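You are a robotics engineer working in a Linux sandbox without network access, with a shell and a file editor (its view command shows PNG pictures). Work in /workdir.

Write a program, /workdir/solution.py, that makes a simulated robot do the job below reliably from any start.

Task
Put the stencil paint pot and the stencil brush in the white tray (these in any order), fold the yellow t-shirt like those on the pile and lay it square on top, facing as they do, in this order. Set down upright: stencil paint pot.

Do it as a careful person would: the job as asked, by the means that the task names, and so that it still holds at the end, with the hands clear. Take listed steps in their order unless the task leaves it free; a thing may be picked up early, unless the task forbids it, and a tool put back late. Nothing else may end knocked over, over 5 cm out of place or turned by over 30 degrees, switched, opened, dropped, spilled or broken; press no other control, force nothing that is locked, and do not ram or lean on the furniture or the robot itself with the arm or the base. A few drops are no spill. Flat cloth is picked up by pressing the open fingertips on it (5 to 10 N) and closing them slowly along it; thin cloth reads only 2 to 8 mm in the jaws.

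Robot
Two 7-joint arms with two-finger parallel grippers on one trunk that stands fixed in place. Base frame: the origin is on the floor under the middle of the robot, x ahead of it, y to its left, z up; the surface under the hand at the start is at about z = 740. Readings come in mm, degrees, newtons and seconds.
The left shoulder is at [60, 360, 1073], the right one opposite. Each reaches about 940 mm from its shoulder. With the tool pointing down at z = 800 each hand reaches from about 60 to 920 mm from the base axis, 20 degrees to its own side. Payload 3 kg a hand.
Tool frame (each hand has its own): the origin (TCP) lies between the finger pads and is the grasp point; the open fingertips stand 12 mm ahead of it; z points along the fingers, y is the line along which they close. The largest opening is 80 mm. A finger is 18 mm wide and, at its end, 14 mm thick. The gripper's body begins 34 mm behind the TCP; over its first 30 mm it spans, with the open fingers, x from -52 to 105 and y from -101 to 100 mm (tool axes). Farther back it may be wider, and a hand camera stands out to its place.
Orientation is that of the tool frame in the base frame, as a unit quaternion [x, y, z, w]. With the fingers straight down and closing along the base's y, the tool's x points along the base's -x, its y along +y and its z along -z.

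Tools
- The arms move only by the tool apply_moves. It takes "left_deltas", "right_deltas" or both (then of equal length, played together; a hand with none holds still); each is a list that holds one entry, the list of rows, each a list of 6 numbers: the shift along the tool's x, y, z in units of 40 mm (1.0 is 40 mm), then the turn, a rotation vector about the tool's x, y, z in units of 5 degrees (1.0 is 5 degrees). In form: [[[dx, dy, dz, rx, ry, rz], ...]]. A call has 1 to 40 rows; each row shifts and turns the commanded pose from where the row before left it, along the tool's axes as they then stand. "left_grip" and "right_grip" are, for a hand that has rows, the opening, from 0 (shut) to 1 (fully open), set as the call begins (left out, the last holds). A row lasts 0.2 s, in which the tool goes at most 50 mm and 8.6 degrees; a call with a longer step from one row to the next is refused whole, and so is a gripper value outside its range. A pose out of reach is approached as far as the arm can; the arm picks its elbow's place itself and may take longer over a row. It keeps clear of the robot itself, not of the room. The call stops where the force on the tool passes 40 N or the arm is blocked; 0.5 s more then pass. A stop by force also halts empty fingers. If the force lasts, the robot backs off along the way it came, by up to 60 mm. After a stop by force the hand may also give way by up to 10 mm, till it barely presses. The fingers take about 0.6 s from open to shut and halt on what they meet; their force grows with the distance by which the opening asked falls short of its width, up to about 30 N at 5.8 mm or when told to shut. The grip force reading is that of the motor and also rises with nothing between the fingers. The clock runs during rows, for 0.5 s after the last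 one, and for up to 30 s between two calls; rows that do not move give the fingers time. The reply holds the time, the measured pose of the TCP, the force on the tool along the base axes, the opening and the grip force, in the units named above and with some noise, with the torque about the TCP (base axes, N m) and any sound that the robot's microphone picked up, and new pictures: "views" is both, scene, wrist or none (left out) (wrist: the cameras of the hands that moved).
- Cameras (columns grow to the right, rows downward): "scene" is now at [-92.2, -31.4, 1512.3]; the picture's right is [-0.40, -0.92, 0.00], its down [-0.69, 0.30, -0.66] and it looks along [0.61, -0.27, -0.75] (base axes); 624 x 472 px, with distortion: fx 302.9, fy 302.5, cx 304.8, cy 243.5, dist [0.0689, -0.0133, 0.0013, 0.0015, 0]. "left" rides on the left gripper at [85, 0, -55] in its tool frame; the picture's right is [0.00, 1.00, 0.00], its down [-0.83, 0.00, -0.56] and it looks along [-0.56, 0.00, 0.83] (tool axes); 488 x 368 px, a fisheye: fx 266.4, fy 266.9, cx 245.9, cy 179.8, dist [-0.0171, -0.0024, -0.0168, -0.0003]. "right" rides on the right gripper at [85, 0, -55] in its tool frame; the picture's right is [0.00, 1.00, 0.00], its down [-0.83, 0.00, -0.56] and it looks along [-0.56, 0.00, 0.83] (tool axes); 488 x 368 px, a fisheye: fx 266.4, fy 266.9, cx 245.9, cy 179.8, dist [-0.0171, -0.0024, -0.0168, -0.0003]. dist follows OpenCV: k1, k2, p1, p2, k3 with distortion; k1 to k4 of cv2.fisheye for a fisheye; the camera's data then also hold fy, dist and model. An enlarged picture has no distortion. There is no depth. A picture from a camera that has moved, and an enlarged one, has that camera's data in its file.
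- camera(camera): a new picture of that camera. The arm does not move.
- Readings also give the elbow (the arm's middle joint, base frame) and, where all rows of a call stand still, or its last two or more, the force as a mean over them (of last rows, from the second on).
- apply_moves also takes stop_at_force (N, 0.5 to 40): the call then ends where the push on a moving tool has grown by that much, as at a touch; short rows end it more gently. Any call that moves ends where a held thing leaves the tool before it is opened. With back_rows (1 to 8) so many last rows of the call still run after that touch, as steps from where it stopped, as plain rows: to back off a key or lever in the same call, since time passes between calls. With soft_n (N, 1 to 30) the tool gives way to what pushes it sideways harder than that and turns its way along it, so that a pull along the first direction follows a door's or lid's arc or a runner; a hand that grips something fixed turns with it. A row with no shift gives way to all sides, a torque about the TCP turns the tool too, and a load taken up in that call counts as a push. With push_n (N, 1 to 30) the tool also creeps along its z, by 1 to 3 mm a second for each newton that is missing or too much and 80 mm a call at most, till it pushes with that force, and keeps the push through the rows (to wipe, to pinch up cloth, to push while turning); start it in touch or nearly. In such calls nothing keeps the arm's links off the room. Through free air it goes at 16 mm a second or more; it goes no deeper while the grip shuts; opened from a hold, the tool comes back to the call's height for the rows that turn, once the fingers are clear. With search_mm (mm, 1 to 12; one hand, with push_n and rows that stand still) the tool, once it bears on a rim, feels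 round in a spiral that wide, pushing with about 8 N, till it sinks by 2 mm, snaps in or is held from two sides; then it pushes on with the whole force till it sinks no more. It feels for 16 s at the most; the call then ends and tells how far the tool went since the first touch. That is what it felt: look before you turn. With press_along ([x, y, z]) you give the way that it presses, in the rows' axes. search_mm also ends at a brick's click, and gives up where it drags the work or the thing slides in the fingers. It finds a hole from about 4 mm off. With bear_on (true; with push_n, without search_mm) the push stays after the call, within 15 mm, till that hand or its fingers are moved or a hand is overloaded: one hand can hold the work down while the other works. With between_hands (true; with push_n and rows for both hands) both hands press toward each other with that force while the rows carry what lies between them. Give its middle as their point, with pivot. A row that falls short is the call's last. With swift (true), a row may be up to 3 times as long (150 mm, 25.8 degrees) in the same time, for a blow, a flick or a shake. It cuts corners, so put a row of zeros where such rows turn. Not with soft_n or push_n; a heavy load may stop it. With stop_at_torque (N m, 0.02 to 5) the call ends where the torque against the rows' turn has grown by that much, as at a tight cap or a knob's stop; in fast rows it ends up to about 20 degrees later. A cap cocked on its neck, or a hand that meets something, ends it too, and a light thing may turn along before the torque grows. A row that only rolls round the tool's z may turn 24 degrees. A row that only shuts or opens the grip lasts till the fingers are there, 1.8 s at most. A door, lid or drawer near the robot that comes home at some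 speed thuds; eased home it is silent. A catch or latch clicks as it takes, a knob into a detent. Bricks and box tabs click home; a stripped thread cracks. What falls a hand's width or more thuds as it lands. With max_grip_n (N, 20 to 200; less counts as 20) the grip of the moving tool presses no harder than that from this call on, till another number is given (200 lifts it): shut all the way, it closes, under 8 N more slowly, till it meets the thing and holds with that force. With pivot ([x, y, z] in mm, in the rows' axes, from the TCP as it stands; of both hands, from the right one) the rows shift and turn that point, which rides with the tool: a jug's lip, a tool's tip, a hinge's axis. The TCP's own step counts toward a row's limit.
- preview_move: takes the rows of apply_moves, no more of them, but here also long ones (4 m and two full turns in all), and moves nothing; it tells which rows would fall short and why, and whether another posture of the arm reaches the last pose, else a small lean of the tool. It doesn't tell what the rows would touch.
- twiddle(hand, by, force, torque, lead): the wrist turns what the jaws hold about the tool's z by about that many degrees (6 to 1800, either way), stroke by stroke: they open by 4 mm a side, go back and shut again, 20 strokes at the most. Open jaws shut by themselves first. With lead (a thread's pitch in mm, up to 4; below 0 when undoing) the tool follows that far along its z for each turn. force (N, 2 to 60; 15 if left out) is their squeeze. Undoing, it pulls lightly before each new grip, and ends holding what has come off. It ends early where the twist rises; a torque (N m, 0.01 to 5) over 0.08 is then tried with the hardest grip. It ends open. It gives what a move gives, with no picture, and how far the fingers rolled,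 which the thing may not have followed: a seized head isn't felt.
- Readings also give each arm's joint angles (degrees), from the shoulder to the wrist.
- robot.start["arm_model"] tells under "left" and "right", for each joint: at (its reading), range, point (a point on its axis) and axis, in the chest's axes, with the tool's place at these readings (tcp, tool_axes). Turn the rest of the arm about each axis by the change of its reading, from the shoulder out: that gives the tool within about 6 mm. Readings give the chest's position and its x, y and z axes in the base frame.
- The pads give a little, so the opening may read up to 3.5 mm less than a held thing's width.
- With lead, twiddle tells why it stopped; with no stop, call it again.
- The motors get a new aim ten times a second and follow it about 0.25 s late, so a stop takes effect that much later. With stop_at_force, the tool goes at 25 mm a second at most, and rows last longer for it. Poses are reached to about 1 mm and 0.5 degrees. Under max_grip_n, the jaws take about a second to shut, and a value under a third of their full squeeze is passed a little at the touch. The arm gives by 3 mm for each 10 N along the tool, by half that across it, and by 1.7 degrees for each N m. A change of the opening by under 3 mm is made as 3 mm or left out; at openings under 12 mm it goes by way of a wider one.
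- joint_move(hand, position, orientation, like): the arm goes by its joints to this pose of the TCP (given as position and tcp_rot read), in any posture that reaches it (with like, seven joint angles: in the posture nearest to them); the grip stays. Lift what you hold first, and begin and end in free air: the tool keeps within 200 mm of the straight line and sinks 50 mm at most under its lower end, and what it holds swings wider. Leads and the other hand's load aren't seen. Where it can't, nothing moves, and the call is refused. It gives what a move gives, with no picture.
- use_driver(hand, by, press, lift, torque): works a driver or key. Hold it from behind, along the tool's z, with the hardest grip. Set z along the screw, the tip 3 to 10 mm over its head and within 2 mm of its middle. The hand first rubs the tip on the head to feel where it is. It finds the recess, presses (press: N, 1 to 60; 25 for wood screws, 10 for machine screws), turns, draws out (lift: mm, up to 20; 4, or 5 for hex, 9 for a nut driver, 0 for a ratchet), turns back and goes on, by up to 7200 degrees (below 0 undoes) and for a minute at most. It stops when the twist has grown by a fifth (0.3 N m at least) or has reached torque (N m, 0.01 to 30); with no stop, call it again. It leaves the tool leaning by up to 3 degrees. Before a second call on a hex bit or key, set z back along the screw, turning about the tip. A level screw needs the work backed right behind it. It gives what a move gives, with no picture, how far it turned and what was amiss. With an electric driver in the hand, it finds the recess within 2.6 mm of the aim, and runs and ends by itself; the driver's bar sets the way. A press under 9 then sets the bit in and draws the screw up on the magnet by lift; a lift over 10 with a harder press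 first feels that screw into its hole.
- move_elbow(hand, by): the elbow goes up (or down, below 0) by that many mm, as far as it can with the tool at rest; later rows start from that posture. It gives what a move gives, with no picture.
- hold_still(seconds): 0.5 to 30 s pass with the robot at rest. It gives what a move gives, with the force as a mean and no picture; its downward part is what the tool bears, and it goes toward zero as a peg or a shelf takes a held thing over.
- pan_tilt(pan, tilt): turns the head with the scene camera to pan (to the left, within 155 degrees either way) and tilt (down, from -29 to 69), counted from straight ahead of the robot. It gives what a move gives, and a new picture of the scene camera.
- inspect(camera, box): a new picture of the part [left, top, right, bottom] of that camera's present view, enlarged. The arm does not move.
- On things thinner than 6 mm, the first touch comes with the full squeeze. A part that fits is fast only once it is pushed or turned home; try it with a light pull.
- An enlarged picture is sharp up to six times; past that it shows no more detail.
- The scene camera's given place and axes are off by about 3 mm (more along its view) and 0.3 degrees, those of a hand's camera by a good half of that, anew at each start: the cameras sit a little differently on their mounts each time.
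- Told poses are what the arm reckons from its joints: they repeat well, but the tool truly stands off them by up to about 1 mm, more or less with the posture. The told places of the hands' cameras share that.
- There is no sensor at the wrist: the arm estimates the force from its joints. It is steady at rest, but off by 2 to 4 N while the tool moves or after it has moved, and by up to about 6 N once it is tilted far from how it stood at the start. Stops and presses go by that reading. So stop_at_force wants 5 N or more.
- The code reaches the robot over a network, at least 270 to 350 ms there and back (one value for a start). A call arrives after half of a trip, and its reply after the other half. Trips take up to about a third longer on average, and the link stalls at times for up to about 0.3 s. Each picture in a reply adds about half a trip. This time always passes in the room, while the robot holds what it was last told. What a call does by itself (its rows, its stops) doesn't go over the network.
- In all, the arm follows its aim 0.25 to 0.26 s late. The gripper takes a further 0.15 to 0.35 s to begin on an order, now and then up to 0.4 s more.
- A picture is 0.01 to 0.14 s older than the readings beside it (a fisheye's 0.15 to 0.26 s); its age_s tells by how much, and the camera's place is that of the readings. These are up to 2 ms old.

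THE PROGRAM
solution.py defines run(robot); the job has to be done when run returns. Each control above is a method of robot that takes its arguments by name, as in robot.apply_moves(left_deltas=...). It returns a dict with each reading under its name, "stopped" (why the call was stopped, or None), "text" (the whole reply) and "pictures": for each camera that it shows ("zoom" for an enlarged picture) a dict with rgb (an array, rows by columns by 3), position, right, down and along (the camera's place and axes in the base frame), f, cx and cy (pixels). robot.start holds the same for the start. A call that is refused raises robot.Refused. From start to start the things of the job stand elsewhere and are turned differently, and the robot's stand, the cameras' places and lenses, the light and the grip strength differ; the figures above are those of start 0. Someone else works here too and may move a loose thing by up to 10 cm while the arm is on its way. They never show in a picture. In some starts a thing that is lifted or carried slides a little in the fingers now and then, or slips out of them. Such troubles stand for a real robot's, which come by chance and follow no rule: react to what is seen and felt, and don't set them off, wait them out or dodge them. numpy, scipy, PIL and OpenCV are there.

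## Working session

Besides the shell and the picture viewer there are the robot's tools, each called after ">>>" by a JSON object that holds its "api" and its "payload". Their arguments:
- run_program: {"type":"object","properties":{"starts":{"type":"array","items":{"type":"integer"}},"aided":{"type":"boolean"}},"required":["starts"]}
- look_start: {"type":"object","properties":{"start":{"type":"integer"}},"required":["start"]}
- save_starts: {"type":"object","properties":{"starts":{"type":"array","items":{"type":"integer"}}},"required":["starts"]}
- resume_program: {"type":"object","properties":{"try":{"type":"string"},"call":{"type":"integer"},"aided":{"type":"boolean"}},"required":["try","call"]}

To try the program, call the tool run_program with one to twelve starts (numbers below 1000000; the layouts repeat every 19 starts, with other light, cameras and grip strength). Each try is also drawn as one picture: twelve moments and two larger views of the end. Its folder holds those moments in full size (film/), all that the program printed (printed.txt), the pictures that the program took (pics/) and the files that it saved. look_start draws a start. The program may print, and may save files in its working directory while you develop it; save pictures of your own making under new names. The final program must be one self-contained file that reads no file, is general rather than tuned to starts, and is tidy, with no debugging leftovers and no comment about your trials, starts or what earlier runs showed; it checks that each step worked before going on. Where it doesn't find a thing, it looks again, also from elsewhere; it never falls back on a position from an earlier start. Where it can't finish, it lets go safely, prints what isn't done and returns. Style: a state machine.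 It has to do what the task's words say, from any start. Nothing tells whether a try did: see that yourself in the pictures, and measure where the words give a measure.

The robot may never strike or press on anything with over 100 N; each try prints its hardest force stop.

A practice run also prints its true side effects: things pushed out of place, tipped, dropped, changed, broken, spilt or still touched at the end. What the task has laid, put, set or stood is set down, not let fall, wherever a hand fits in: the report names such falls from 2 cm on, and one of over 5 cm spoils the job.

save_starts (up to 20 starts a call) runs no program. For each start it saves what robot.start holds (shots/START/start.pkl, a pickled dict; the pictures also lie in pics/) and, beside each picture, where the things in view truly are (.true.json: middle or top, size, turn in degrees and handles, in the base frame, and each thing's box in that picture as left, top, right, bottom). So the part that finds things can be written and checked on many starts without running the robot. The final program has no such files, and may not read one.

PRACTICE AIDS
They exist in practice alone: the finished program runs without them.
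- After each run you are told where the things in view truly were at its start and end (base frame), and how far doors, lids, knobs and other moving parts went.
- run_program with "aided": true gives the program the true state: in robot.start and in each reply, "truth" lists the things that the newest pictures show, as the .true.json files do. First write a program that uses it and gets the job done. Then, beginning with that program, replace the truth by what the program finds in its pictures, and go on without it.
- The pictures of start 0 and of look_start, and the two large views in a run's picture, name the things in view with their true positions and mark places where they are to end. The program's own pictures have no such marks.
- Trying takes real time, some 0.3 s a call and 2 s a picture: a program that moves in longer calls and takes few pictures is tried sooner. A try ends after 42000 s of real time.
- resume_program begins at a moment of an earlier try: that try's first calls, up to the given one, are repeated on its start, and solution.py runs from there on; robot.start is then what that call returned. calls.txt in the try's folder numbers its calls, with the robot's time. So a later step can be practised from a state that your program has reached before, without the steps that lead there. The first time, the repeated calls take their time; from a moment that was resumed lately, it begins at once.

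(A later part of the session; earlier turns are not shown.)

View /tmp/m.png

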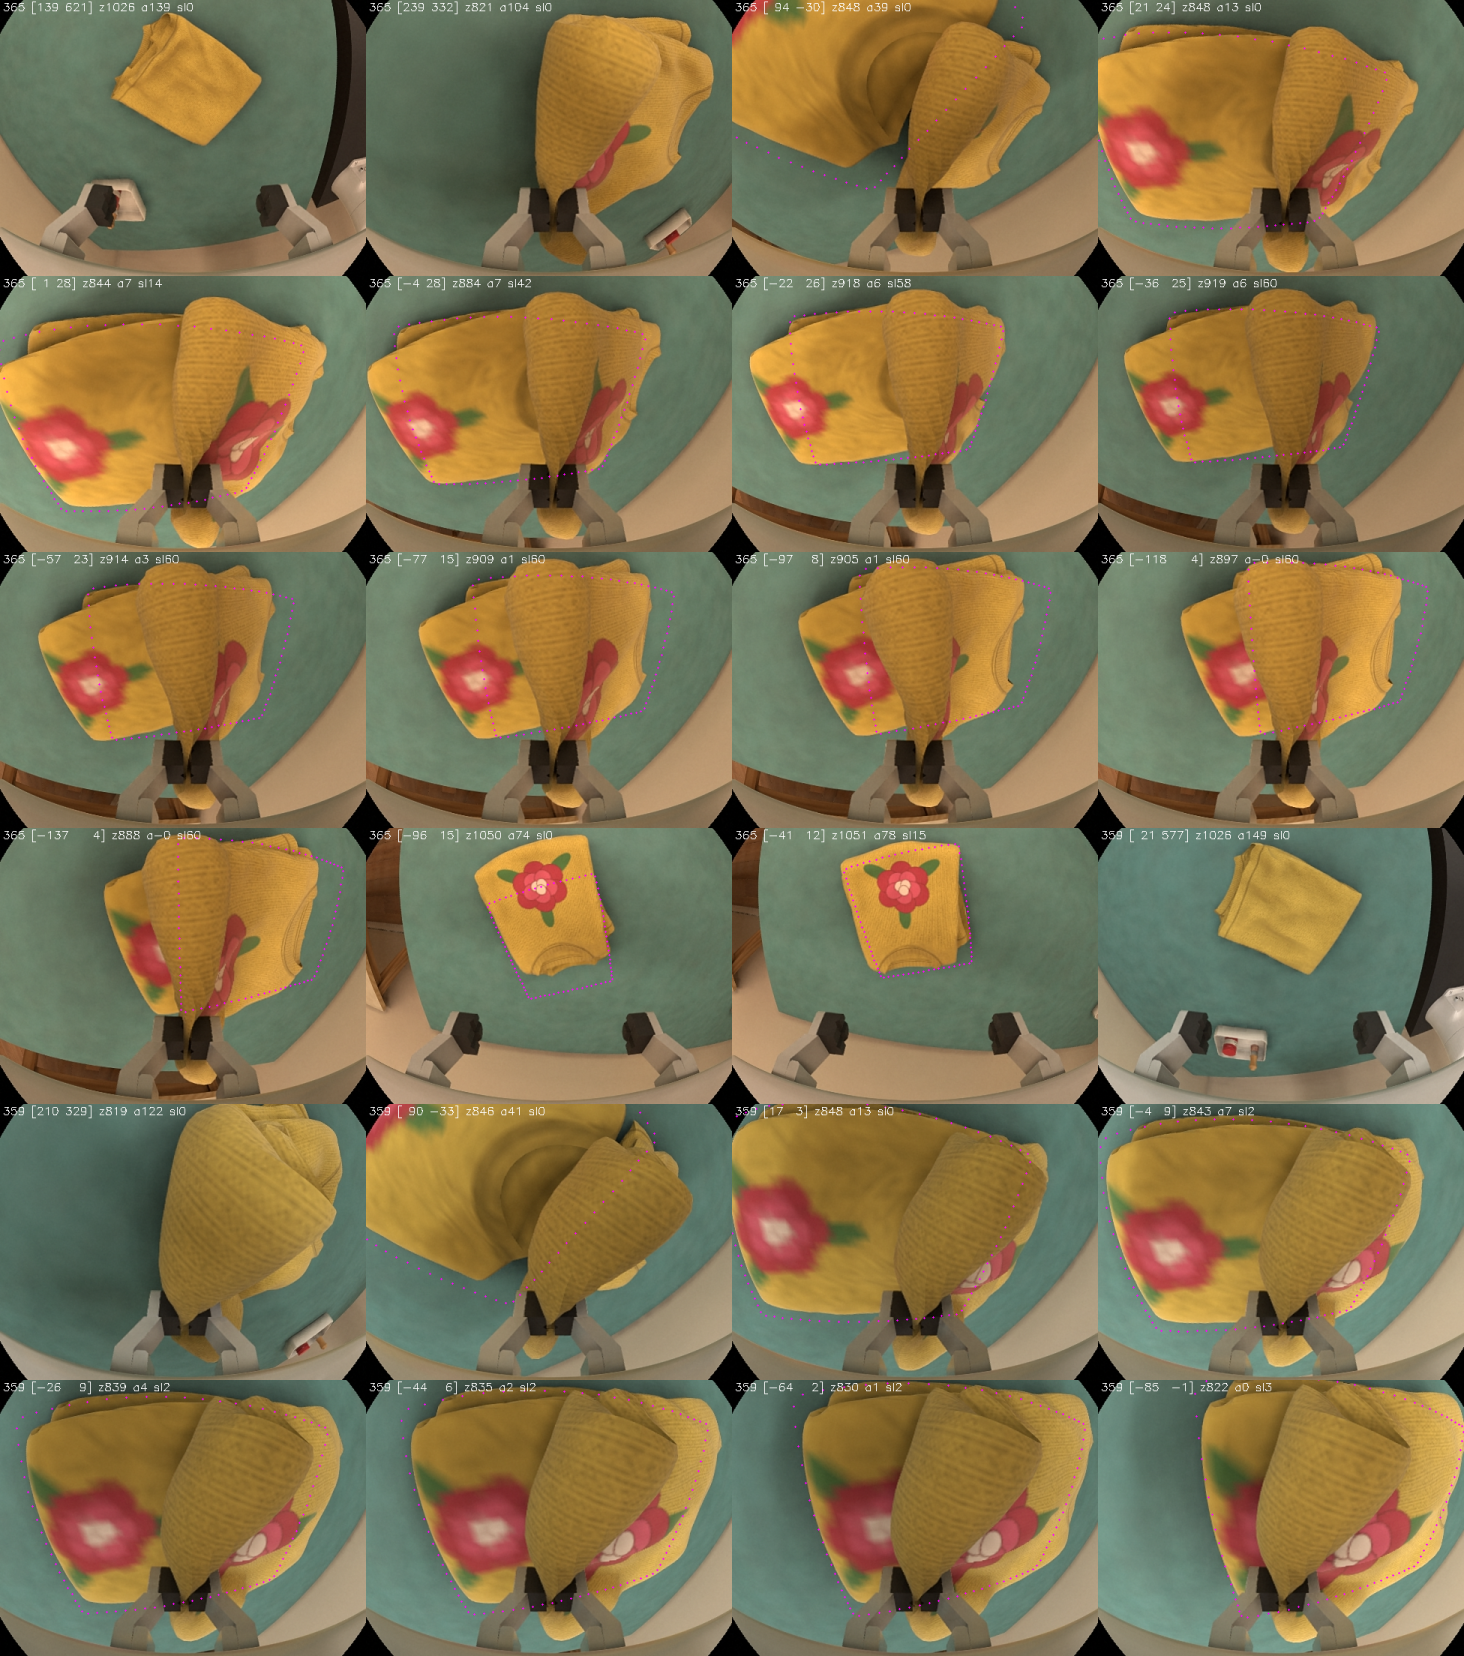

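```bash
cd /workdir; ls; ls dev | head -150; wc -l dev/p*.py solution.py; cat dev/p4_fold.py
```

```text
dev
pics
runs
shots
solution.py
start0
tab.py
build.sh
e1.py
e10.py
e2.py
e3.py
e4.py
e5.py
e6.py
e7.py
e8.py
e9.py
h_items.py
h_tip.py
h_tip2.py
h_tip3.py
kin.py
lay.py
lg.sh
lib0.py
lib1.py
mk.sh
mock.py
mont.py
old
oview.py
p0_head.py
p1_arms.py
p2_see.py
p3_find.py
p4_fold.py
p5_job.py
plan0.py
reach.py
rep.py
st.py
sum.sh
t1.py
t10.py
t11.py
t12.py
t13.py
t14.py
t15.py
t16.py
t17.py
t18.py
t19.py
t2.py
t20.py
t21.py
t22.py
t23.py
t24.py
t25.py
t26.py
t27.py
t28.py
t29.py
t3.py
t30.py
t31.py
t32.py
t33.py
t34.py
t35.py
t36.py
t37.py
t38.py
t39.py
t4.py
t40.py
t41.py
t42.py
t43.py
t44.py
t45.py
t46.py
t47.py
t48.py
t49.py
t5.py
t50.py
t51.py
t52.py
t53.py
t54.py
t55.py
t56.py
t57.py
t58.py
t59.py
t6.py
t60.py
t61.py
t7.py
t8.py
t9.py
tow0.py
vis0.py
vt.py
w_log.py
x1.py
x2.py
x3.py
x4.py
x5.py
x6.py
x7.py
x8.py
x_air.py
   131 dev/p0_head.py
   151 dev/p1_arms.py
   153 dev/p2_see.py
   250 dev/p3_find.py
   210 dev/p4_fold.py
   619 dev/p5_job.py
    28 dev/plan0.py
  1514 solution.py
  3056 total


# ---------------------------------------------------------------- planning for the tray

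CARRY_HEIGHT = 51.0              # of an item's foot over the table: clear of the tray's rim


def tray_walls(tray):
    return np.array([[x, y, 4.0, TRAY_RIM] for x, y in along_outline(tray.place(rectangle(np.subtract(TRAY, 8))))[0]])


def room_for(part, size, bottom, xy, obstacles):
    """How far a box, placed at each xy, stays from the obstacles that reach up to its bottom."""
    obstacles = obstacles[obstacles[:, 3] > bottom - 2]
    distances = box_distance(part, size, obstacles[:, :2] - np.asarray(xy)[..., None, :]) - obstacles[:, 2]
    return distances.min(-1, initial=99.0)


def hand_room(xy, z, yaw, opening, obstacles):
    """How far the jaws and the body of a hand that points down stay from the obstacles."""
    hand = Frame((0, 0), yaw)
    return np.minimum(room_for(hand, (FINGER_WIDTH, opening + 30), z - 12, xy, obstacles),
                      room_for(hand.moved(-26, 0), (157, 202), z + 34, xy, obstacles))


def plan_grip(arms, found, obstacles, liked_yaw):
    """The pose and the opening to take an item with, and the room that leaves."""
    item, frame, width = found.item, found.frame, 2 * found.item.radius
    easiest = arms.easiest_yaw('left', frame.origin)
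    if found.upright:           # for want of room by its very top
        grips = [(pose(frame.origin, z, yaw), dislike + 0.01 * abs(yaw - liked_yaw))
                 for z, dislike in ((found.hold, 0), (found.top + 2, 9)) for yaw in easiest + np.arange(-135, 136, 15)]
    else:                       # with the camera at its top if it has to be stood up; for want of room off its middle
        yaw = easiest + wrap(frame.angle + 180 - easiest, 360 if item.must_stand else 180)
        grips = [(pose(frame(u, 0), found.hold, yaw), 0.4 * abs(u)) for u in (0, 8, -8, 15, -15)]
    plans = []
    for grip, dislike in grips:
        for spare in (34, 22, 12):
            room = hand_room(grip[:2], grip[2], grip[3], width + spare, obstacles)
            plans.append((min(room, 8) + 0.1 * spare - dislike, grip, width + spare, room))
    return max(plans, key=lambda plan: plan[0])[1:]


def plan_spot(arms, held, tray, others):
    """Where in the tray to set an item, and the hand's yaw: with room to let go, and for the other item."""
    spots = tray(*np.meshgrid(np.arange(-48, 49, 4), np.arange(-36, 37, 4))).reshape(-1, 2)
    obstacles = np.r_[tray_walls(tray), others]
    z = held.hold - held.floor + TRAY_FLOOR + 4      # the hand's body may just touch what it passes over
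    easiest = arms.easiest_yaw('left', tray.origin)
    side = heading(80 if held.item is BRUSH else -100)      # the tall brush goes to the side away from the shirt
    liking = 0.1 * (spots - tray.origin) @ side - np.maximum(arms.radius('left', spots) - 797, 0)
    if held.item is POT:                                    # at one end, it leaves room for a brush that lies
        liking += 0.2 * tray.local(spots)[:, 0] * np.sign(tray.u @ side)
    plans = []
    for yaw in easiest + np.arange(-135, 136, 15):
        body = room_for(Frame((0, 0), yaw), (2 * held.extent[-1], 0), TRAY_FLOOR, spots, obstacles) - held.item.radius
        room = np.minimum(body, hand_room(spots, z, yaw, 2 * held.item.radius + 12, obstacles))
        merit = np.minimum(room, 12) + liking - 0.01 * abs(yaw - easiest)
        plans.append((merit.max(), spots[merit.argmax()], yaw))
    return max(plans, key=lambda plan: plan[0])[1:]


def plan_way(arms, start, spot, radius, obstacles):
    """A point to carry an item by, so that it passes clear of what stands taller than it is carried."""
    points = np.r_[[(start + spot) / 2], spot + 110 * heading(np.arange(0, 360, 15)).T]
    shares = np.linspace(0, 1, 25)[:, None, None]
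    path = np.r_[start + shares * (points - start), points + shares * (spot - points)]
    room = room_for(Frame((0, 0), 0), (0, 0), TABLE + CARRY_HEIGHT - 15, path, obstacles) - radius
    detour = length(points - start) + length(spot - points) + 5 * np.maximum(arms.radius('left', points) - 800, 0)
    return points[np.argmax(np.minimum(room, 30).sum(0) - 0.05 * detour + 10 * np.minimum(room.min(0), 10))]


# ---------------------------------------------------------------- planning the folds

CLOTH_Z = TABLE + 16             # TCP height with the fingertips just over flat cloth
LIFT_LINE = 95.0                 # the first fold runs this far from the shirt's middle line
HEM_HOLD, SHOULDER_HOLD = 18.0, 403.0
LAID_LINE = -62.0                # where the hands end, across the shirt, when it lies on its face
SIDE_HOLDS = {'left': (16.0, 156.0), 'right': (318.0, 230.0)}
HEM_SPREAD = 70.0                # the hands hold the hem this far to each side
HEM_DRAG = 118.0                 # lifting the hem draws the shirt this far toward the hands
NEAREST, FARTHEST = 410.0, 782.0  # from its shoulder, a hand with the fingers straight down


def reach_margin(arms, hand, xy):
    r = arms.radius(hand, xy)
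    return np.minimum(r - NEAREST, FARTHEST - r)


def plan_slide(arms, shirt, pile, tray, table_edge):
    """Where to press on the shirt and how far to draw it, so that both hands reach their holds."""
    edge = along_outline(shirt.place(SHIRT), spacing=20)[0]
    holds = {'left': shirt(HEM_HOLD, LIFT_LINE), 'right': shirt(SHOULDER_HOLD, LIFT_LINE)}
    if min(reach_margin(arms, h, holds[h]) for h in HANDS) > -5:
        return None
    plans = []
    for slant in range(-20, 31, 5):
        way = -heading(shirt.angle - slant)
        press = shirt(25, 215 * np.tan(np.radians(slant)))      # in line with the shirt's middle
        for distance in range(20, 300, 10):
            swept = edge + np.linspace(20, distance, 8)[:, None, None] * way
            room = min(box_distance(pile, FOLDED, swept).min(), box_distance(tray, TRAY, swept).min(),
                       swept[..., 0].min() - table_edge + 25)
            reach = min(reach_margin(arms, h, holds[h] + distance * way) for h in HANDS)
            merit = 2 * min(reach, 10) + min(room, 25) - 0.1 * distance - 0.2 * abs(slant)
            plans.append((merit, press, distance * way))
    return max(plans, key=lambda plan: plan[0])[1:]


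def plan_lay(arms, pile, tray, obstacles, table_edge):
    """The frame to lay the shirt in, from which every later hold is in reach and clear."""
    holds = [('left', HEM_HOLD, LAID_LINE), ('right', SHOULDER_HOLD, LAID_LINE),
             ('left', *SIDE_HOLDS['left']), ('right', *SIDE_HOLDS['right']), ('right', 325, -30),
             ('left', 10, HEM_SPREAD), ('right', 10, -HEM_SPREAD), ('right', 225 - HEM_DRAG, 0),
             ('left', 410 - HEM_DRAG, HEM_SPREAD), ('right', 410 - HEM_DRAG, -HEM_SPREAD)]
    cloth = along_outline(one_side_folded(95, 95), spacing=30)[0]
    origins = np.stack(np.meshgrid(np.arange(250, 620, 10), np.arange(-250, 320, 10)), -1).reshape(-1, 2)
    plans = []
    for angle in range(-90, -25, 5):
        axes = Frame((0, 0), angle)
        edge = origins[:, None] + axes.place(cloth)
        margins = [reach_margin(arms, h, origins + axes(u, v)) for h, u, v in holds]
        margins += [box_distance(pile, FOLDED, edge).min(1) - 30, box_distance(tray, TRAY, edge).min(1) - 25,
                    edge[..., 0].min(1) - table_edge - 20]
        margins += [hand_room(origins + axes(*hold), CLOTH_Z, angle + turn, 52, obstacles) - 15
                    for hold, turn in ((SIDE_HOLDS['left'], 0), (SIDE_HOLDS['right'], 180), ((10, HEM_SPREAD), -90))]
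        merit = np.minimum(np.min(margins, 0), 20) - 0.1 * abs(angle + 55)
        plans.append((merit.max(), Frame(origins[merit.argmax()], angle)))
    return max(plans, key=lambda plan: plan[0])[1]


# ---------------------------------------------------------------- planning the way onto the pile

EDGE_INSET = 12.0                # the hand holds the folded shirt this far inside its lower edge
ROLL = 215.0                     # turned over, that edge has come this far beyond the collar
TOW_LEAD = 100.0                 # the hand runs this far ahead of where the drawn shirt bears
TOW_REACH = 878.0
TOW_END = -100.0                 # where the hand lets go, from the middle of the pile
TOW_STEP = 20.0
LAST_BEND, LAST_RUN = 120.0, 100.0
SWERVE = (0.3, 0.7, 1.0, 0.9, 0.65, 0.35, 0.12, 0.0, 0.0)      # of the last steps, to swing the collar's end aside


def beyond_reach(arms, frames):
    return np.maximum(arms.radius('right', [frame.origin for frame in frames]) - TOW_REACH, 0)


def drawn_in(arms, frames):
    return [Frame(frame.origin - far * arms.outward('right', frame.origin), frame.angle)
            for frame, far in zip(frames, beyond_reach(arms, frames))]


def way_back(end, legs):
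    """The hand's frames, a step apart, back from the end over legs that are each a distance and a turn.

    The shirt trails the hand like a cart: the legs are its way, and the hand swings wider.
    """
    counts = [int(round(distance / TOW_STEP)) for distance, _ in legs]
    turns = np.repeat([turn / max(n, 1) for (_, turn), n in zip(legs, counts)], counts)
    frames, cart = [end], end.moved(-TOW_LEAD, 0)
    for turn in ndimage.gaussian_filter1d(turns, 1.2):
        cart = cart.moved(0, 0, turn / 2).moved(-TOW_STEP, 0, turn / 2)
        frames.append(cart.moved(TOW_LEAD, 0))
    return frames


def plan_tow(arms, shirt, along, pile, obstacles, table_edge):
    """The frame from which to turn the folded shirt over, and the hand's frames from there to the pile.

    The way passes beyond the pile and bends round onto it, with as long a straight run as the arm reaches.
    """
    end, bend = pile.moved(TOW_END, 0, -180), 75
    for run in np.arange(LAST_RUN, 30, -TOW_STEP):
        last_legs = [(run, 0), (np.radians(bend) * LAST_BEND, bend)]
        short = beyond_reach(arms, way_back(end, last_legs + [(100, 10)])).max()
        if short == 0:
            break
    plans = []
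    for distance in range(340, 721, 60):
        for turn in range(0, int(np.degrees(distance / 270)), 6):
            for straight in (0, 120):
                way = way_back(end, last_legs + [(straight, 0), (distance - straight, turn)])[::-1]
                start = way[0].moved(-ROLL - along / 2, 0)
                hold = start(EDGE_INSET - along / 2, 0)
                swept = np.r_[along_outline(start.moved(130, 0).place(rectangle((along + 260, 190))), spacing=30)[0],
                              [frame(0, 100) for frame in way]]
                margin = min(0, room_for(Frame((0, 0), 0), (0, 0), TABLE, swept, obstacles).min() - 25,
                             hand_room(hold, CLOTH_Z - 14, start.angle + 90, 45, obstacles) - 15,
                             swept[:, 0].min() - table_edge, reach_margin(arms, 'right', vec(hold, start.origin)).min(),
                             short - beyond_reach(arms, way).max())
                effort = 0.03 * length(start.origin - shirt.origin) + 0.1 * abs(start.angle - shirt.angle)
                stretch = 0.1 * max(0, arms.radius('right', way[0].origin) - 770)
                plans.append((3 * margin - effort - stretch - 0.3 * turn ** 2 / (distance - straight), start, way))
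    _, start, way = max(plans, key=lambda plan: plan[0])
    cart, trailed = way[0](-TOW_LEAD, 0), []
    for frame in drawn_in(arms, way):
        trailed.append(Frame(frame.origin, start.angle + wrap(bearing(frame.origin - cart) - start.angle + 90) - 90))
        cart = trailed[-1](-TOW_LEAD, 0)
    return start, trailed


def steer(arms, hand, turn, way, pile):
    """The last steps of a way, swerving so that a shirt which trails the hand with that turn ends square."""
    slant, askew = (wrap(frame.angle - pile.angle + 180) for frame in (hand, way[-1]))
    turn = 5 - 0.4 * slant if turn is None else turn
    drift = 42 + 2.2 * turn + 0.62 * slant + 1.5 * pile.local(hand.origin)[1]      # of the collar, with no swerve
    aside = np.clip(-1.1 * drift, -70, 35)
    shares = np.linspace(0, 1, len(way))
    return drawn_in(arms, [Frame(frame.origin + swerve * aside * pile.v, frame.angle - share * askew)
                           for frame, swerve, share in zip(way, SWERVE, shares)])
```

```bash
cd /workdir; cat dev/p5_job.py
```

```text
# ---------------------------------------------------------------- the job

# Head pan and the places of the left and the right hand, from which to look over the table.
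LOOKOUTS = [(-12, (540, 210), (570, -480)), (5, (440, 330), (470, -640)), (-30, (620, 0), (640, -330))]
LEFT_PARKED = pose((520, 330), 1050, -85, (0, -20))
PINCH_PUSH, SLIDE_PUSH = 7.0, 6.0
MOST_SETBACKS, MOST_VISITS = 10, 12


class Job:
    """The state machine: each state is a method that does one step, checks it and returns the next state."""

    def __init__(self, robot):
        self.arms = Arms(robot)
        self.waiting = [POT, BRUSH]
        self.to_do = ['fold the t-shirt', 'lay the t-shirt square on the pile']
        self.begin_again = self.look_around      # the state to take up after a setback
        self.holding = set()                     # the hands that have closed on something
        self.surveyed = self.seen = None         # the newest views from a lookout, and along the shirt
        self.found = {}                          # where each item is
        self.table_edge = self.tray = self.pile = self.shirt = None
        self.gripped = None                      # the pose in which the item was taken
        self.fold_line = self.strip = self.strip_sizes = self.size = None      # measures of the folds so far
        self.tow_start = self.tow_way = None
        self.slid = 0.0                          # how far the top of the pile has been drawn along
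        self.lift = 0.0                          # how much higher the shirt is drawn for that

    def run(self):
        state, visits, setbacks = self.look_around, {}, 0
        while state:
            visits[state] = visits.get(state, 0) + 1
            try:
                if setbacks > MOST_SETBACKS or visits[state] > MOST_VISITS:
                    raise Trouble('too many attempts to ' + state.__name__.replace('_', ' '))
                state = state()
            except (Setback, self.arms.robot.Refused) as setback:
                print('Setback:', setback)
                self.let_go()
                state, setbacks = self.begin_again, setbacks + 1
            except Trouble as trouble:
                print('Stopping:', trouble)
                self.let_go()
                break
        left = [f'put the {item.name} in the tray' for item in self.waiting] + self.to_do
        print('Not done: ' + '; '.join(left) if left else 'Done.')

    def let_go(self):
        """Lower whatever the hands hold until it rests, open them and lift them clear."""
        arms = self.arms
        try:
            arms.stay(HANDS, 3)     # fingers that have lost their hold take a moment to shut
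            holding = [h for h in self.holding if arms.gap(h) > 1]
            if holding:
                arms.move({h: raised(arms.pose(h), CLOTH_Z + 10 - arms.pose(h)[2]) for h in holding}, stop_at_force=7)
            for h in self.holding:
                arms.stay([h], grip=min(arms.gap(h) + 22, OPEN))
            self.holding = set()
            arms.move({h: raised(arms.pose(h), max(0, TABLE + 200 - arms.pose(h)[2])) for h in HANDS})
        except (Setback, arms.robot.Refused) as setback:
            print('Could not lift the hands clear:', setback)

    # -------- looking

    @staticmethod
    def views(reply, *cameras):
        return [View(reply['pictures'][camera], on_hand=camera != 'scene') for camera in cameras]

    def survey(self, pan, left, right):
        """The views of the left hand, the head and the right hand from a lookout."""
        arms = self.arms
        if not self.surveyed or self.surveyed[0] != (pan, arms.state['t']):
            if abs(arms.state['head pan, tilt'][0] - pan) > 2:
                arms.call('pan_tilt', pan=pan, tilt=48)
            reply = arms.move(dict(left=pose(left, 1100), right=pose(right, 1100)), grip=45, views='both')
            self.surveyed = (pan, arms.state['t']), self.views(reply, 'left', 'scene', 'right')
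        return self.surveyed[1]

    def search(self, name, find):
        """What a function finds in the views from the first lookout that shows it."""
        found = first_found(find(self.survey(*lookout)) for lookout in LOOKOUTS)
        if found is None:
            raise Trouble(name + ' was not found')
        return found

    def look_down(self, hand, xy, z, yaw=None, **options):
        """The view of a hand that stands over a place, a little short of it."""
        yaw = self.arms.easiest_yaw(hand, xy) if yaw is None else yaw
        above = pose(xy - 0.2 * (z - TABLE - 100) * heading(yaw), z, yaw)
        view, = self.views(self.arms.move({hand: above}, views='wrist', **options), hand)
        self.arms.untwist(hand)
        return view

    def without_print(self, view):
        return view.without(self.shirt.moved(*PRINT_ON_SHIRT).place(rectangle((130, 130))), TABLE + 6)

    def search_item(self, item):
        self.found[item] = self.search('the ' + item.name, lambda views: first_found(
            find_item(self.without_print(view), item, self.tray, LEFT_HALF) for view in views[:2]))

    def look_at_pile(self, rough, shirt_outline):
        """The pile's frame as seen from above it, or None."""
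        if rough is None:
            return None
        view = self.look_down('right', rough.origin, 1050, grip=OPEN)
        return measure_pile([view.without(shirt_outline, TABLE + 35)], rough)

    def search_pile(self, shirt_outline):
        return self.search('the pile', lambda views: self.look_at_pile(
            spot_pile([view.without(shirt_outline, TABLE + 35) for view in views]), shirt_outline))

    def look_around(self):
        """Find the shirt, the tray and what is to go into it."""
        self.shirt = self.search('the t-shirt', find_shirt)
        self.table_edge = self.search("the table's edge", lambda views: find_table_edge(views[1]))
        self.tray = self.search('the tray', lambda views: first_found(find_tray(view, LEFT_HALF) for view in views[:2]))
        for item in self.waiting:
            self.search_item(item)
        return self.pick_up

    # -------- the pot and the brush

    def obstacles(self):
        return np.concatenate([tray_walls(self.tray)] + [found.obstacles() for found in self.found.values()])

    def others(self, item):
        return np.concatenate([found.obstacles() for other, found in self.found.items() if other is not item])

    def look_for_item(self):
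        self.search_item(self.waiting[0])
        return self.pick_up

    def plan_grip(self, found):
        others = self.others(found.item)
        _, last_yaw = plan_spot(self.arms, found, self.tray, others)
        return plan_grip(self.arms, found, np.r_[tray_walls(self.tray), others], last_yaw)

    def home_in(self, item):
        """Bring the left hand close over an item, following it until two looks agree; the grip and its room."""
        arms, found, z = self.arms, self.found[item], TABLE + 160
        grip, opening, _ = self.plan_grip(found)
        for _ in range(8):
            rise = raised(arms.pose('left'), max(0, z - arms.pose('left')[2]))
            reply = arms.move(dict(left=rise), dict(left=pose(grip, z, grip[3])), grip=opening, views='wrist')
            view = self.without_print(*self.views(reply, 'left'))
            if found.floor == TRAY_FLOOR and z == TABLE + 160:
                self.follow_tray(find_tray(view, around(self.tray.origin, 200)))
            seen = find_item(view, item, self.tray, around(found.frame.origin, 160))
            if seen is None:
                raise Setback(f'the {item.name} is no longer where it was seen')
            self.found[item] = seen
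            grip, opening, room = self.plan_grip(seen)
            turn = 999 if seen.upright else 12
            if seen.upright != found.upright or not seen.frame.near(found.frame, 20, turn):
                z = TABLE + 160
            elif z < TABLE + 160 and seen.frame.near(found.frame, 5, turn):
                arms.move(dict(left=pose(grip, z, grip[3])), grip=opening)
                return grip, room
            else:
                z = max(seen.top + 35, self.others(item)[:, 3].max() + 14)
            found = seen
        raise Setback(f'the {item.name} does not stay in place')

    def pick_up(self):
        """Take the next item with the left hand, or first make room for the fingers."""
        arms, item = self.arms, self.waiting[0]
        self.begin_again = self.look_for_item
        grip, room = self.home_in(item)
        found = self.found[item]
        if room < -1 and found.floor == TRAY_FLOOR:
            return self.check_tray if found.upright else self.roll_clear
        if room < -1 and self.waiting == [POT, BRUSH]:
            self.waiting.reverse()
            return self.pick_up
        if arms.move(dict(left=grip), stop_at_force=8)['stopped']:
            raise Setback(f'the fingers met something on their way down to the {item.name}')
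        self.holding = {'left'}
        arms.stay(['left'], grip=0)
        if not -10 < arms.gap('left') - 2 * item.radius < 2:
            raise Setback(f'the fingers did not close on the {item.name}')
        self.gripped, found.hold = arms.pose('left'), grip[2]
        return self.stand_up if item.must_stand and not found.upright else self.put_in_tray

    def roll_clear(self):
        """Roll an item that lies against the tray's wall toward the middle, under the shut fingertips."""
        arms, found = self.arms, self.found[self.waiting[0]]
        way = found.frame.v * np.sign(found.frame.local(self.tray.origin)[1])
        touch = found.frame.origin + way * (4 if found.top < TRAY_RIM else -9)
        on_top = pose(touch, found.top + 12, arms.pose('left')[3])
        arms.move(dict(left=raised(on_top, 22)), grip=0)
        arms.move(dict(left=raised(on_top, -8)), step=2.5, stop_at_force=5)
        arms.move(dict(left=arms.pose('left') + np.r_[36 * way, 0, 0, 0, 0]), step=4, push_n=5)
        return self.pick_up

    def carry(self, *poses, **options):
        """Move the left hand with its item, which has to stay in the fingers."""
        reply = self.arms.move(*[dict(left=p) for p in poses], **options)
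        if self.arms.gap('left') < self.waiting[0].radius or 'left the tool' in (reply['stopped'] or ''):
            raise Setback(f'the {self.waiting[0].name} slipped from the fingers')
        return reply

    def set_down(self, resting):
        """Lower the item until it touches, slowly near the pose where it should, and let go of it."""
        arms = self.arms
        if not self.carry(raised(resting, 8), stop_at_force=6)['stopped']:
            self.carry(raised(resting, -12), step=1.5, stop_at_force=6)
        if arms.pose('left')[2] > resting[2] + 22:
            raise Setback(f'the {self.waiting[0].name} met something on its way down')
        arms.stay(['left'], grip=arms.gap('left') + 14)
        self.holding = set()

    def stand_up(self):
        """Tip a lying pot most of the way up on a free piece of table; let go, it settles on its foot."""
        arms, item = self.arms, self.waiting[0]
        places = self.gripped[:2] + np.stack(np.meshgrid(*[np.arange(-200, 201, 20)] * 2), -1).reshape(-1, 2)
        yaw = bearing(arms.outward('left', self.gripped[:2])) - 90
        room = room_for(Frame((0, 0), yaw).moved(90, 0), (260, 210), TABLE, places,
                        np.r_[tray_walls(self.tray), self.others(item)])
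        merit = np.minimum(room, 20) + np.minimum(reach_margin(arms, 'left', places) - 60, 0) \
            - 0.1 * length(places - self.gripped[:2]) - 0.5 * np.maximum(places[:, 1] - 300, 0)
        place, lean = places[merit.argmax()], -62 * heading(yaw)
        self.carry(raised(self.gripped, 55), pose(place, self.gripped[2] + 55, yaw), pose(place, TABLE + 65, yaw, lean))
        self.set_down(pose(place, TABLE + 33, yaw, lean))
        p = arms.pose('left')
        drawn_back = p - np.r_[50 * tool_axes(p)[:, 2], 0, 0, 0]
        arms.move(dict(left=drawn_back), dict(left=pose(place, TABLE + 180, yaw)), step=25)
        self.found[item] = Found(item, True, Frame(place, 0), TABLE)
        return self.pick_up

    def follow_tray(self, seen):
        """Take over a new measure of the tray; what stands in it has gone along."""
        if seen is None:
            return
        old, self.tray = self.tray, Frame(seen.origin, self.tray.angle + wrap(seen.angle - self.tray.angle, 180))
        if not self.tray.near(old, 12, 8):
            for found in self.found.values():
                if found.floor == TRAY_FLOOR:
                    found.frame = self.tray.moved(*old.local(found.frame.origin), found.frame.angle - old.angle)

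    def put_in_tray(self):
        """Carry the item over the tray, see that the tray is still there, and set it down."""
        arms, item = self.arms, self.waiting[0]
        held = self.found[item]
        z = self.gripped[2] - held.floor + TABLE + CARRY_HEIGHT
        lean = Frame((0, 0), self.gripped[3]).local(self.gripped[4:])       # kept, so that the item stays level
        for _ in range(3):
            spot, yaw = plan_spot(arms, held, self.tray, self.others(item))
            start = arms.pose('left')
            by = plan_way(arms, start[:2], spot, item.radius, self.others(item))
            over = pose(spot, z, yaw, Frame((0, 0), yaw).place(lean))
            reply = self.carry(raised(start, z - start[2]), np.r_[by, z, (start[3:] + over[3:]) / 2], over,
                               step=35, views='wrist')
            seen = find_tray(*self.views(reply, 'left'), around(self.tray.origin, 240))
            if seen is None or seen.near(self.tray, 14, 8, period=90):
                break
            self.follow_tray(seen)
        self.set_down(raised(over, TRAY_FLOOR - TABLE - CARRY_HEIGHT))
        self.found[item] = Found(item, held.upright, Frame(spot, yaw), TRAY_FLOOR)
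        return self.check_tray

    def check_tray(self):
        """Look into the tray: whatever has been put there has to be in it as wanted."""
        arms, later = self.arms, self.waiting[1:]
        p = arms.pose('left')
        arms.move(dict(left=raised(p, TABLE + 150 - p[2])))
        view = self.without_print(self.look_down('left', self.tray.origin, TABLE + 200, grip=OPEN))
        self.follow_tray(find_tray(view, around(self.tray.origin, 200)))
        seen = {item: find_item(view, item, self.tray, around(self.tray.origin, 130))
                for item in self.found if item not in later}
        good = {item: found for item, found in seen.items() if found and found.as_wanted(self.tray)}
        self.found.update(good)
        self.waiting = [item for item in seen if item not in good] + later
        if len(good) < len(seen):
            raise Setback(f'the {self.waiting[0].name} is not in the tray as it should be')
        return self.pick_up if self.waiting else self.prepare_fold

    # -------- handling cloth

    def pinch(self, poses, opening):
        """Press the open fingertips on the cloth and close them along it, again where they come up empty."""
< truncated lines 282-345 >
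...rst_side

    def fold_first_side(self):
        """Lift the shirt by its left fold line and lay it down on its face, with that side under the hands."""
        arms, span = self.arms, SHOULDER_HOLD - HEM_HOLD
        laid = plan_lay(arms, self.pile, self.tray, self.obstacles(), self.table_edge)

        def hold(line, z, lean=0):
            return dict(left=pose(line(-span / 2, 0), z, line.angle, lean * line.v),
                        right=pose(line(span / 2, 0), z, line.angle + 180, lean * line.v))

        start, end = self.shirt.moved(HEM_HOLD + span / 2, LIFT_LINE), laid.moved(HEM_HOLD + span / 2, LAID_LINE)
        views = self.views(arms.move(hold(start, 860), grip=45, views='wrist'), *HANDS)
        plane = Map(views, self.shirt, (-60, 500), (-60, 260), TABLE + 2)
        if not lies_as(plane, SHIRT):
            raise Setback('the t-shirt is no longer where it was seen')
        self.pinch(hold(start, CLOTH_Z), 45)
        self.draw(hold(start, 770), hold(start.moved(0, 0, -4), 830), step=32)
        swing = [hold(start.moved(0, 0, -18).toward(end.moved(0, 325), share), 1135) for share in np.linspace(0, 1, 4)]
        self.draw(hold(start.moved(0, 0, -8), 900), *swing, step=32)
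        lay = ((320, 1085, 0), (230, 1000, 0), (140, 905, 0), (50, 810, 4), (0, 765, 12))
        self.draw(*[hold(end.moved(0, v), z, lean) for v, z, lean in lay], step=25)
        self.release(25)
        self.shirt, self.begin_again = laid, self.check_first_side
        arms.move(hold(end.moved(0, -15), 800, 12), hold(end, 880))
        return self.check_first_side

    def check_first_side(self):
        """Measure the first fold; the second one makes up for where it came to lie."""
        for shift in (50, 0, 100):
            self.seen = self.look_along(self.shirt.moved(0, shift))
            fit = Fit(self.seen, 'cloth', TABLE + 4, self.shirt, one_side_folded, (90, 90))
            if fit.agreement > 0.55:
                self.shirt = fit.frame
                self.fold_line = dict(zip(HANDS, np.clip(FOLDED[1] - fit.sizes, 85, 105) + (0, 3)))
                self.strip = fit.frame.moved(0, FOLDED[1] / 2 - fit.sizes.mean())
                self.begin_again = self.check_second_side
                return self.fold_second_side
        raise Trouble('the first side of the t-shirt did not fold in')

    def side_edges(self):
        """How far the cloth reaches out on the second side, at the hold of each hand that has some to fold."""
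        plane = Map(self.seen, self.shirt, (0, 440), (100, 300), TABLE + 4, cell=2.0)
        cloth = plane['cloth']
        edges = {h: 100 + plane.cell * cloth[np.abs(plane.u[:, 0] - SIDE_HOLDS[h][0]) < 7].sum(1).min() for h in HANDS}
        return {h: edge for h, edge in edges.items() if edge > self.fold_line[h] + 40}

    def fold_second_side(self):
        """Take the other side by its hem and its sleeve and swing it over onto the back."""
        shirt, edges, opening, bite = self.shirt, self.side_edges(), 42, 28
        if not edges:
            return self.check_second_side

        def swing(angle, dz=0, dv=0):
            poses = {}
            for h, edge in edges.items():
                radius = edge - bite - self.fold_line[h] + opening / 4 - 4
                v = edge - bite + opening / 2 + radius * (np.cos(np.radians(angle)) - 1)
                layers = 10 if h == 'left' else 16
                z = CLOTH_Z + 0.85 * radius * np.sin(np.radians(angle)) + layers * min(1, angle / 90)
                poses[h] = pose(shirt(SIDE_HOLDS[h][0], v + dv), z + dz, shirt.angle + (0 if h == 'left' else 180),
                                12 * shirt.v * max(0, angle / 90 - 1))
            return poses

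        self.arms.move(swing(0, 80), grip=opening)
        self.pinch(swing(0), opening)
        self.draw(*[swing(angle) for angle in (20, 45, 70, 95, 120, 145, 165, 180)], step=28)
        self.release(25)
        self.arms.move(swing(180, -4, -25), step=13)      # wipes the pinched crease out
        self.arms.move(swing(180, 35, -30), swing(180, 120, -15))
        return self.check_second_side

    def check_second_side(self):
        """Measure the strip, or fold again what still lies out."""
        for shift in (5, 50, -40):
            self.seen = self.look_along(self.strip.moved(0, shift))
            if self.side_edges():
                return self.fold_second_side
            fit = Fit(self.seen, 'cloth', TABLE + 7, self.strip, both_sides_folded, (185, 185, 445))
            if fit.agreement > 0.6:
                self.strip, self.strip_sizes = fit.frame, fit.sizes
                return self.fold_hem
        raise Trouble('the sides of the t-shirt did not fold to a straight strip')

    def fold_hem(self):
        """Lift the hem, see how far that draws the shirt along, and lay it on the collar's end."""
        arms, strip = self.arms, self.strip
        for h in HANDS:
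            arms.untwist(h)

        def hold(u, dz, spread=HEM_SPREAD + 2, leans=(15, -5)):     # leaning apart, the wrists pass each other
            return dict(left=pose(strip(u, spread), CLOTH_Z + dz, strip.angle - 90, leans[0] * strip.u),
                        right=pose(strip(u, -spread), CLOTH_Z + dz, strip.angle + 90, leans[1] * strip.u))

        arms.move(dict(left=hold(6, 124, 110)['left'], right=hold(200, 144)['right']), hold(6, 84, 78), grip=36)
        self.pinch(hold(6, 5, HEM_SPREAD, (0, 0)), 36)
        self.draw(hold(10, 19, leans=(4, -1)), hold(10, 59), step=28)
        reply = self.draw(hold(10, 205), hold(60, 200), hold(120, 175), step=28, views='wrist')
        collar_end = both_sides_folded(*self.strip_sizes[:2], SHIRT_LENGTH)[1:-1]
        collar_end = [(280, collar_end[0][1])] + collar_end + [(280, collar_end[-1][1])]
        strip = strip.moved(self.strip_sizes[2] - SHIRT_LENGTH - HEM_DRAG, 0)
        fit = Fit(self.views(reply, *HANDS), 'cloth', TABLE + 7, strip, lambda: collar_end)
        strip = fit.frame if fit.agreement > 0.4 else strip
        end, leans = SHIRT_LENGTH - 40, (11, -9)
        self.draw(hold(end - 95, 140), hold(end - 35, 80, leans=leans), hold(end, 24, leans=leans), step=28)
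        self.release(16)
        self.shirt, self.begin_again = strip.moved(SHIRT_LENGTH - FOLDED[0] / 2, 0), self.check_fold
        arms.move(hold(end + 30, 18, leans=leans), step=15)      # wipes the pinched creases out
        arms.move(hold(end + 33, 60), dict(left=hold(end, 110)['left'], right=hold(end + 30, 190, 200)['right']))
        arms.move(dict(left=hold(end - 60, 210, 110)['left']))
        for h in HANDS:
            arms.untwist(h)
        arms.move(dict(left=LEFT_PARKED))
        return self.check_fold

    def look_at_folded(self):
        """Measure the folded shirt on the table."""
        easiest = self.arms.easiest_yaw('right', self.shirt.origin)
        for z, turn in ((1025, 0), (1100, -60), (1100, 60)):
            view = self.look_down('right', self.shirt.origin, z, easiest + turn, grip=OPEN)
            fit = find_folded([view.without(self.pile.place(rectangle(FOLDED)), PILE_TOP)], self.shirt)
            if fit:
                self.shirt, self.size = fit.frame, fit.sizes
                return
        raise Trouble('the folded t-shirt was not found')

    def check_fold(self):
        """Measure the folded shirt and the pile, and plan the way from one to the other."""
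        self.look_at_folded()
        if np.abs(self.size - FOLDED).max() > 40:
            raise Trouble('the t-shirt did not fold to the size of those on the pile')
        self.to_do = self.to_do[-1:]
        outline = self.shirt.place(rectangle(self.size))
        self.pile = self.look_at_pile(self.pile, outline) or self.search_pile(outline)
        self.tow_start, self.tow_way = plan_tow(self.arms, self.shirt, self.size[0], self.pile, self.obstacles(),
                                                self.table_edge)
        return self.line_up

    # -------- onto the pile

    def line_up(self):
        """Slide and turn the folded shirt to where its way onto the pile begins."""
        arms, now, goal = self.arms, self.shirt, self.tow_start
        if now.near(goal, 15, 5):
            return self.turn_over
        way, turn = goal.origin - now.origin, wrap(goal.angle - now.angle)
        beyond_reach = np.clip(arms.radius('right', goal.origin) - 765, 0, 50)
        lead = unit(way) * min(length(way) / 5, 25) - arms.outward('right', goal.origin) * beyond_reach
        press = Frame((0, 0), now.angle + turn / 2).local(lead)
        frames = [now.toward(goal, share) for share in np.linspace(0, 1, 2 + int(abs(turn) / 15))]
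        self.slide([pose(frame.place(press), CLOTH_Z + 10, frame.angle) for frame in frames], opening=OPEN)
        self.shirt = goal
        self.look_at_folded()
        return self.line_up

    @staticmethod
    def at_edge(frame, u, z, lean=0):
        """The right hand's pose on the shirt's lower edge, which runs across the frame's u."""
        return dict(right=pose(frame(u, 0), z, frame.angle + 90, lean * frame.u))

    def turn_over(self):
        """Draw the lower edge over the collar in a low arc, which rolls the shirt face up."""
        arms, at = self.arms, self.at_edge
        edge, end = self.shirt.moved(EDGE_INSET - self.size[0] / 2, 0), self.size[0] - EDGE_INSET + ROLL
        arms.move(at(edge, 0, 860, 6), grip=45)
        self.pinch(at(edge, 0, CLOTH_Z + 10, 6), 45)
        self.draw(at(edge, 0, 775, 6), at(edge, 15, TABLE + 85), step=25)
        self.begin_again = self.give_up_tow
        arc = ((70, 130, 0), (150, 150, -5), (250, 150, -10), (330, 132, -15), (end, 80, -15))
        reply = self.draw(*[at(edge, u, TABLE + z, lean) for u, z, lean in arc], step=25, views='wrist')
        behind = Map(self.views(reply, 'right'), edge.moved(end, 0), (-180, -160), (-60, 20), TABLE + 10)
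        if behind['table'].sum() > behind['cloth'].sum():      # the collar is still tucked under
            self.draw(at(edge, end - 60, TABLE + 175, -10), at(edge, end - 30, TABLE + 150, -10),
                      at(edge, end + 10, TABLE + 80, -15), step=25)
        return self.tow

    def give_up_tow(self):
        raise Trouble('the t-shirt was lost on its way to the pile')

    def top_of_pile(self):
        return self.pile.moved(-self.slid, 0)

    def tow_height(self, frame):
        """Low, so that the shirt spreads out; near the pile high enough to lift its edge onto it."""
        low = TABLE + np.interp(self.arms.radius('right', frame.origin), [780, TOW_REACH], [35, 70])
        to_pile = box_distance(self.pile, FOLDED, frame(-20, np.linspace(-92, 92, 7))).min()
        to_end = length(frame.origin - self.top_of_pile()(TOW_END, 0))
        return min(np.interp(to_pile, [30, 140], [PILE_TOP + 65, low]),
                   PILE_TOP + np.interp(to_end, [0, 30, 120], [30, 45, 65]))

    def tow_along(self, frames):
        """Draw the shirt through frames; the hand's view from the last."""
        poses = [self.at_edge(frame, -self.lift / 4, self.tow_height(frame) + self.lift, -15) for frame in frames]
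        return self.views(self.draw(*poses, step=32, views='wrist'), 'right')[0]

    def look_across(self, xy):
        """The left hand's view of a place that lies beyond its reach."""
        arms, way = self.arms, self.arms.outward('left', xy)
        near = pose(arms.shoulder['left'][:2] + 780 * way, 1200, bearing(way), 20 * way)
        view, = self.views(arms.move(dict(left=near), views='wrist'), 'left')
        arms.move(dict(left=LEFT_PARKED))
        return view

    def tow(self):
        """Draw the shirt over the table, see how it trails, and steer it over the pile's far edge."""
        off = self.arms.pose('right')[:2] - self.tow_way[0].origin
        way = [Frame(frame.origin + off * max(0, 1 - i / 12), frame.angle) for i, frame in enumerate(self.tow_way)]
        way, last = way[2:-len(SWERVE)], way[-len(SWERVE):]
        turn = find_trailing(self.tow_along(way), way[-1])
        if turn is None:        # the held cloth hides its other end from the right hand's camera
            turn = find_trailing(self.look_across(way[-1](-150, 0)), way[-1])
        last = steer(self.arms, way[-1], turn, last, self.pile)
        self.tow_along(last[:3])
        self.tow_way = last[3:]
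        return self.draw_on

    def draw_on(self):
        """Draw the shirt a step farther. A pile that slides along is followed, with less weight on it."""
        slid = pile_slide(self.tow_along(self.tow_way[:1]), self.top_of_pile())
        if slid > 7:
            self.slid += slid
            self.lift = min(self.lift + 40, 75) if self.slid > 12 else 0.0
            self.tow_way = [frame.moved(slid, 0) for frame in self.tow_way]
        else:
            self.tow_way.pop(0)
        return self.draw_on if self.tow_way else self.lay_down

    def lay_down(self):
        """Lower the held edge onto the pile's lower edge and let go."""
        arms, at, pile = self.arms, self.at_edge, self.top_of_pile()
        end = Frame(pile(TOW_END, 0), self.tow_start.angle + wrap(pile.angle - self.tow_start.angle) - 180)
        self.draw(at(end, 0, PILE_TOP + 30, -15), step=15)
        self.release(30)
        self.begin_again = self.check_pile
        arms.move(at(end, 12, PILE_TOP + 70, -10), at(end, 0, 950))
        arms.untwist('right')
        return self.pat_flat

    def pat_flat(self):
        """Pat down the fold, which stands up where the hand has held it."""
        arms, pile = self.arms, self.top_of_pile()
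        easiest = arms.easiest_yaw('right', pile.origin)
        for u, v, opening in ((-40, 0, OPEN), (-75, -25, 60), (-75, 25, 60)):
            on_top = pose(pile(u, v), PILE_TOP + 26, easiest + wrap(pile.angle - easiest, 180))
            arms.move(dict(right=raised(on_top, 60)), dict(right=on_top), grip=opening, step=35)
            arms.move(dict(right=raised(on_top, 60)))
        return self.check_pile

    def check_pile(self):
        """Look at the pile from above, with the hand clear of it."""
        view = self.look_down('right', self.top_of_pile().origin, 1050, grip=OPEN)
        self.slid += pile_slide(view, self.top_of_pile())
        if self.slid > 18:
            return self.push_back
        if not lies_square(view, self.pile):
            raise Trouble('the t-shirt does not lie square on the pile')
        self.to_do.clear()
        return None

    def push_back(self):
        """Push the top of the pile, with the shirt on it, by its lower edge back to where it lay."""
        arms, edge = self.arms, self.pile.moved(-FOLDED[0] / 2 - FINGER_WIDTH / 2, 0)

        def at(u, dz=0):
            return dict(right=pose(edge(u, 0), PILE_TOP + dz, edge.angle))

        arms.move(at(-self.slid - 15, 90), at(-self.slid - 15), grip=OPEN, step=30)
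        arms.move(at(0), step=6)
        self.slid = 0.0
        arms.move(at(-20, 5), at(-20, 120), step=25)
        return self.check_pile


def run(robot):
    Job(robot).run()
```

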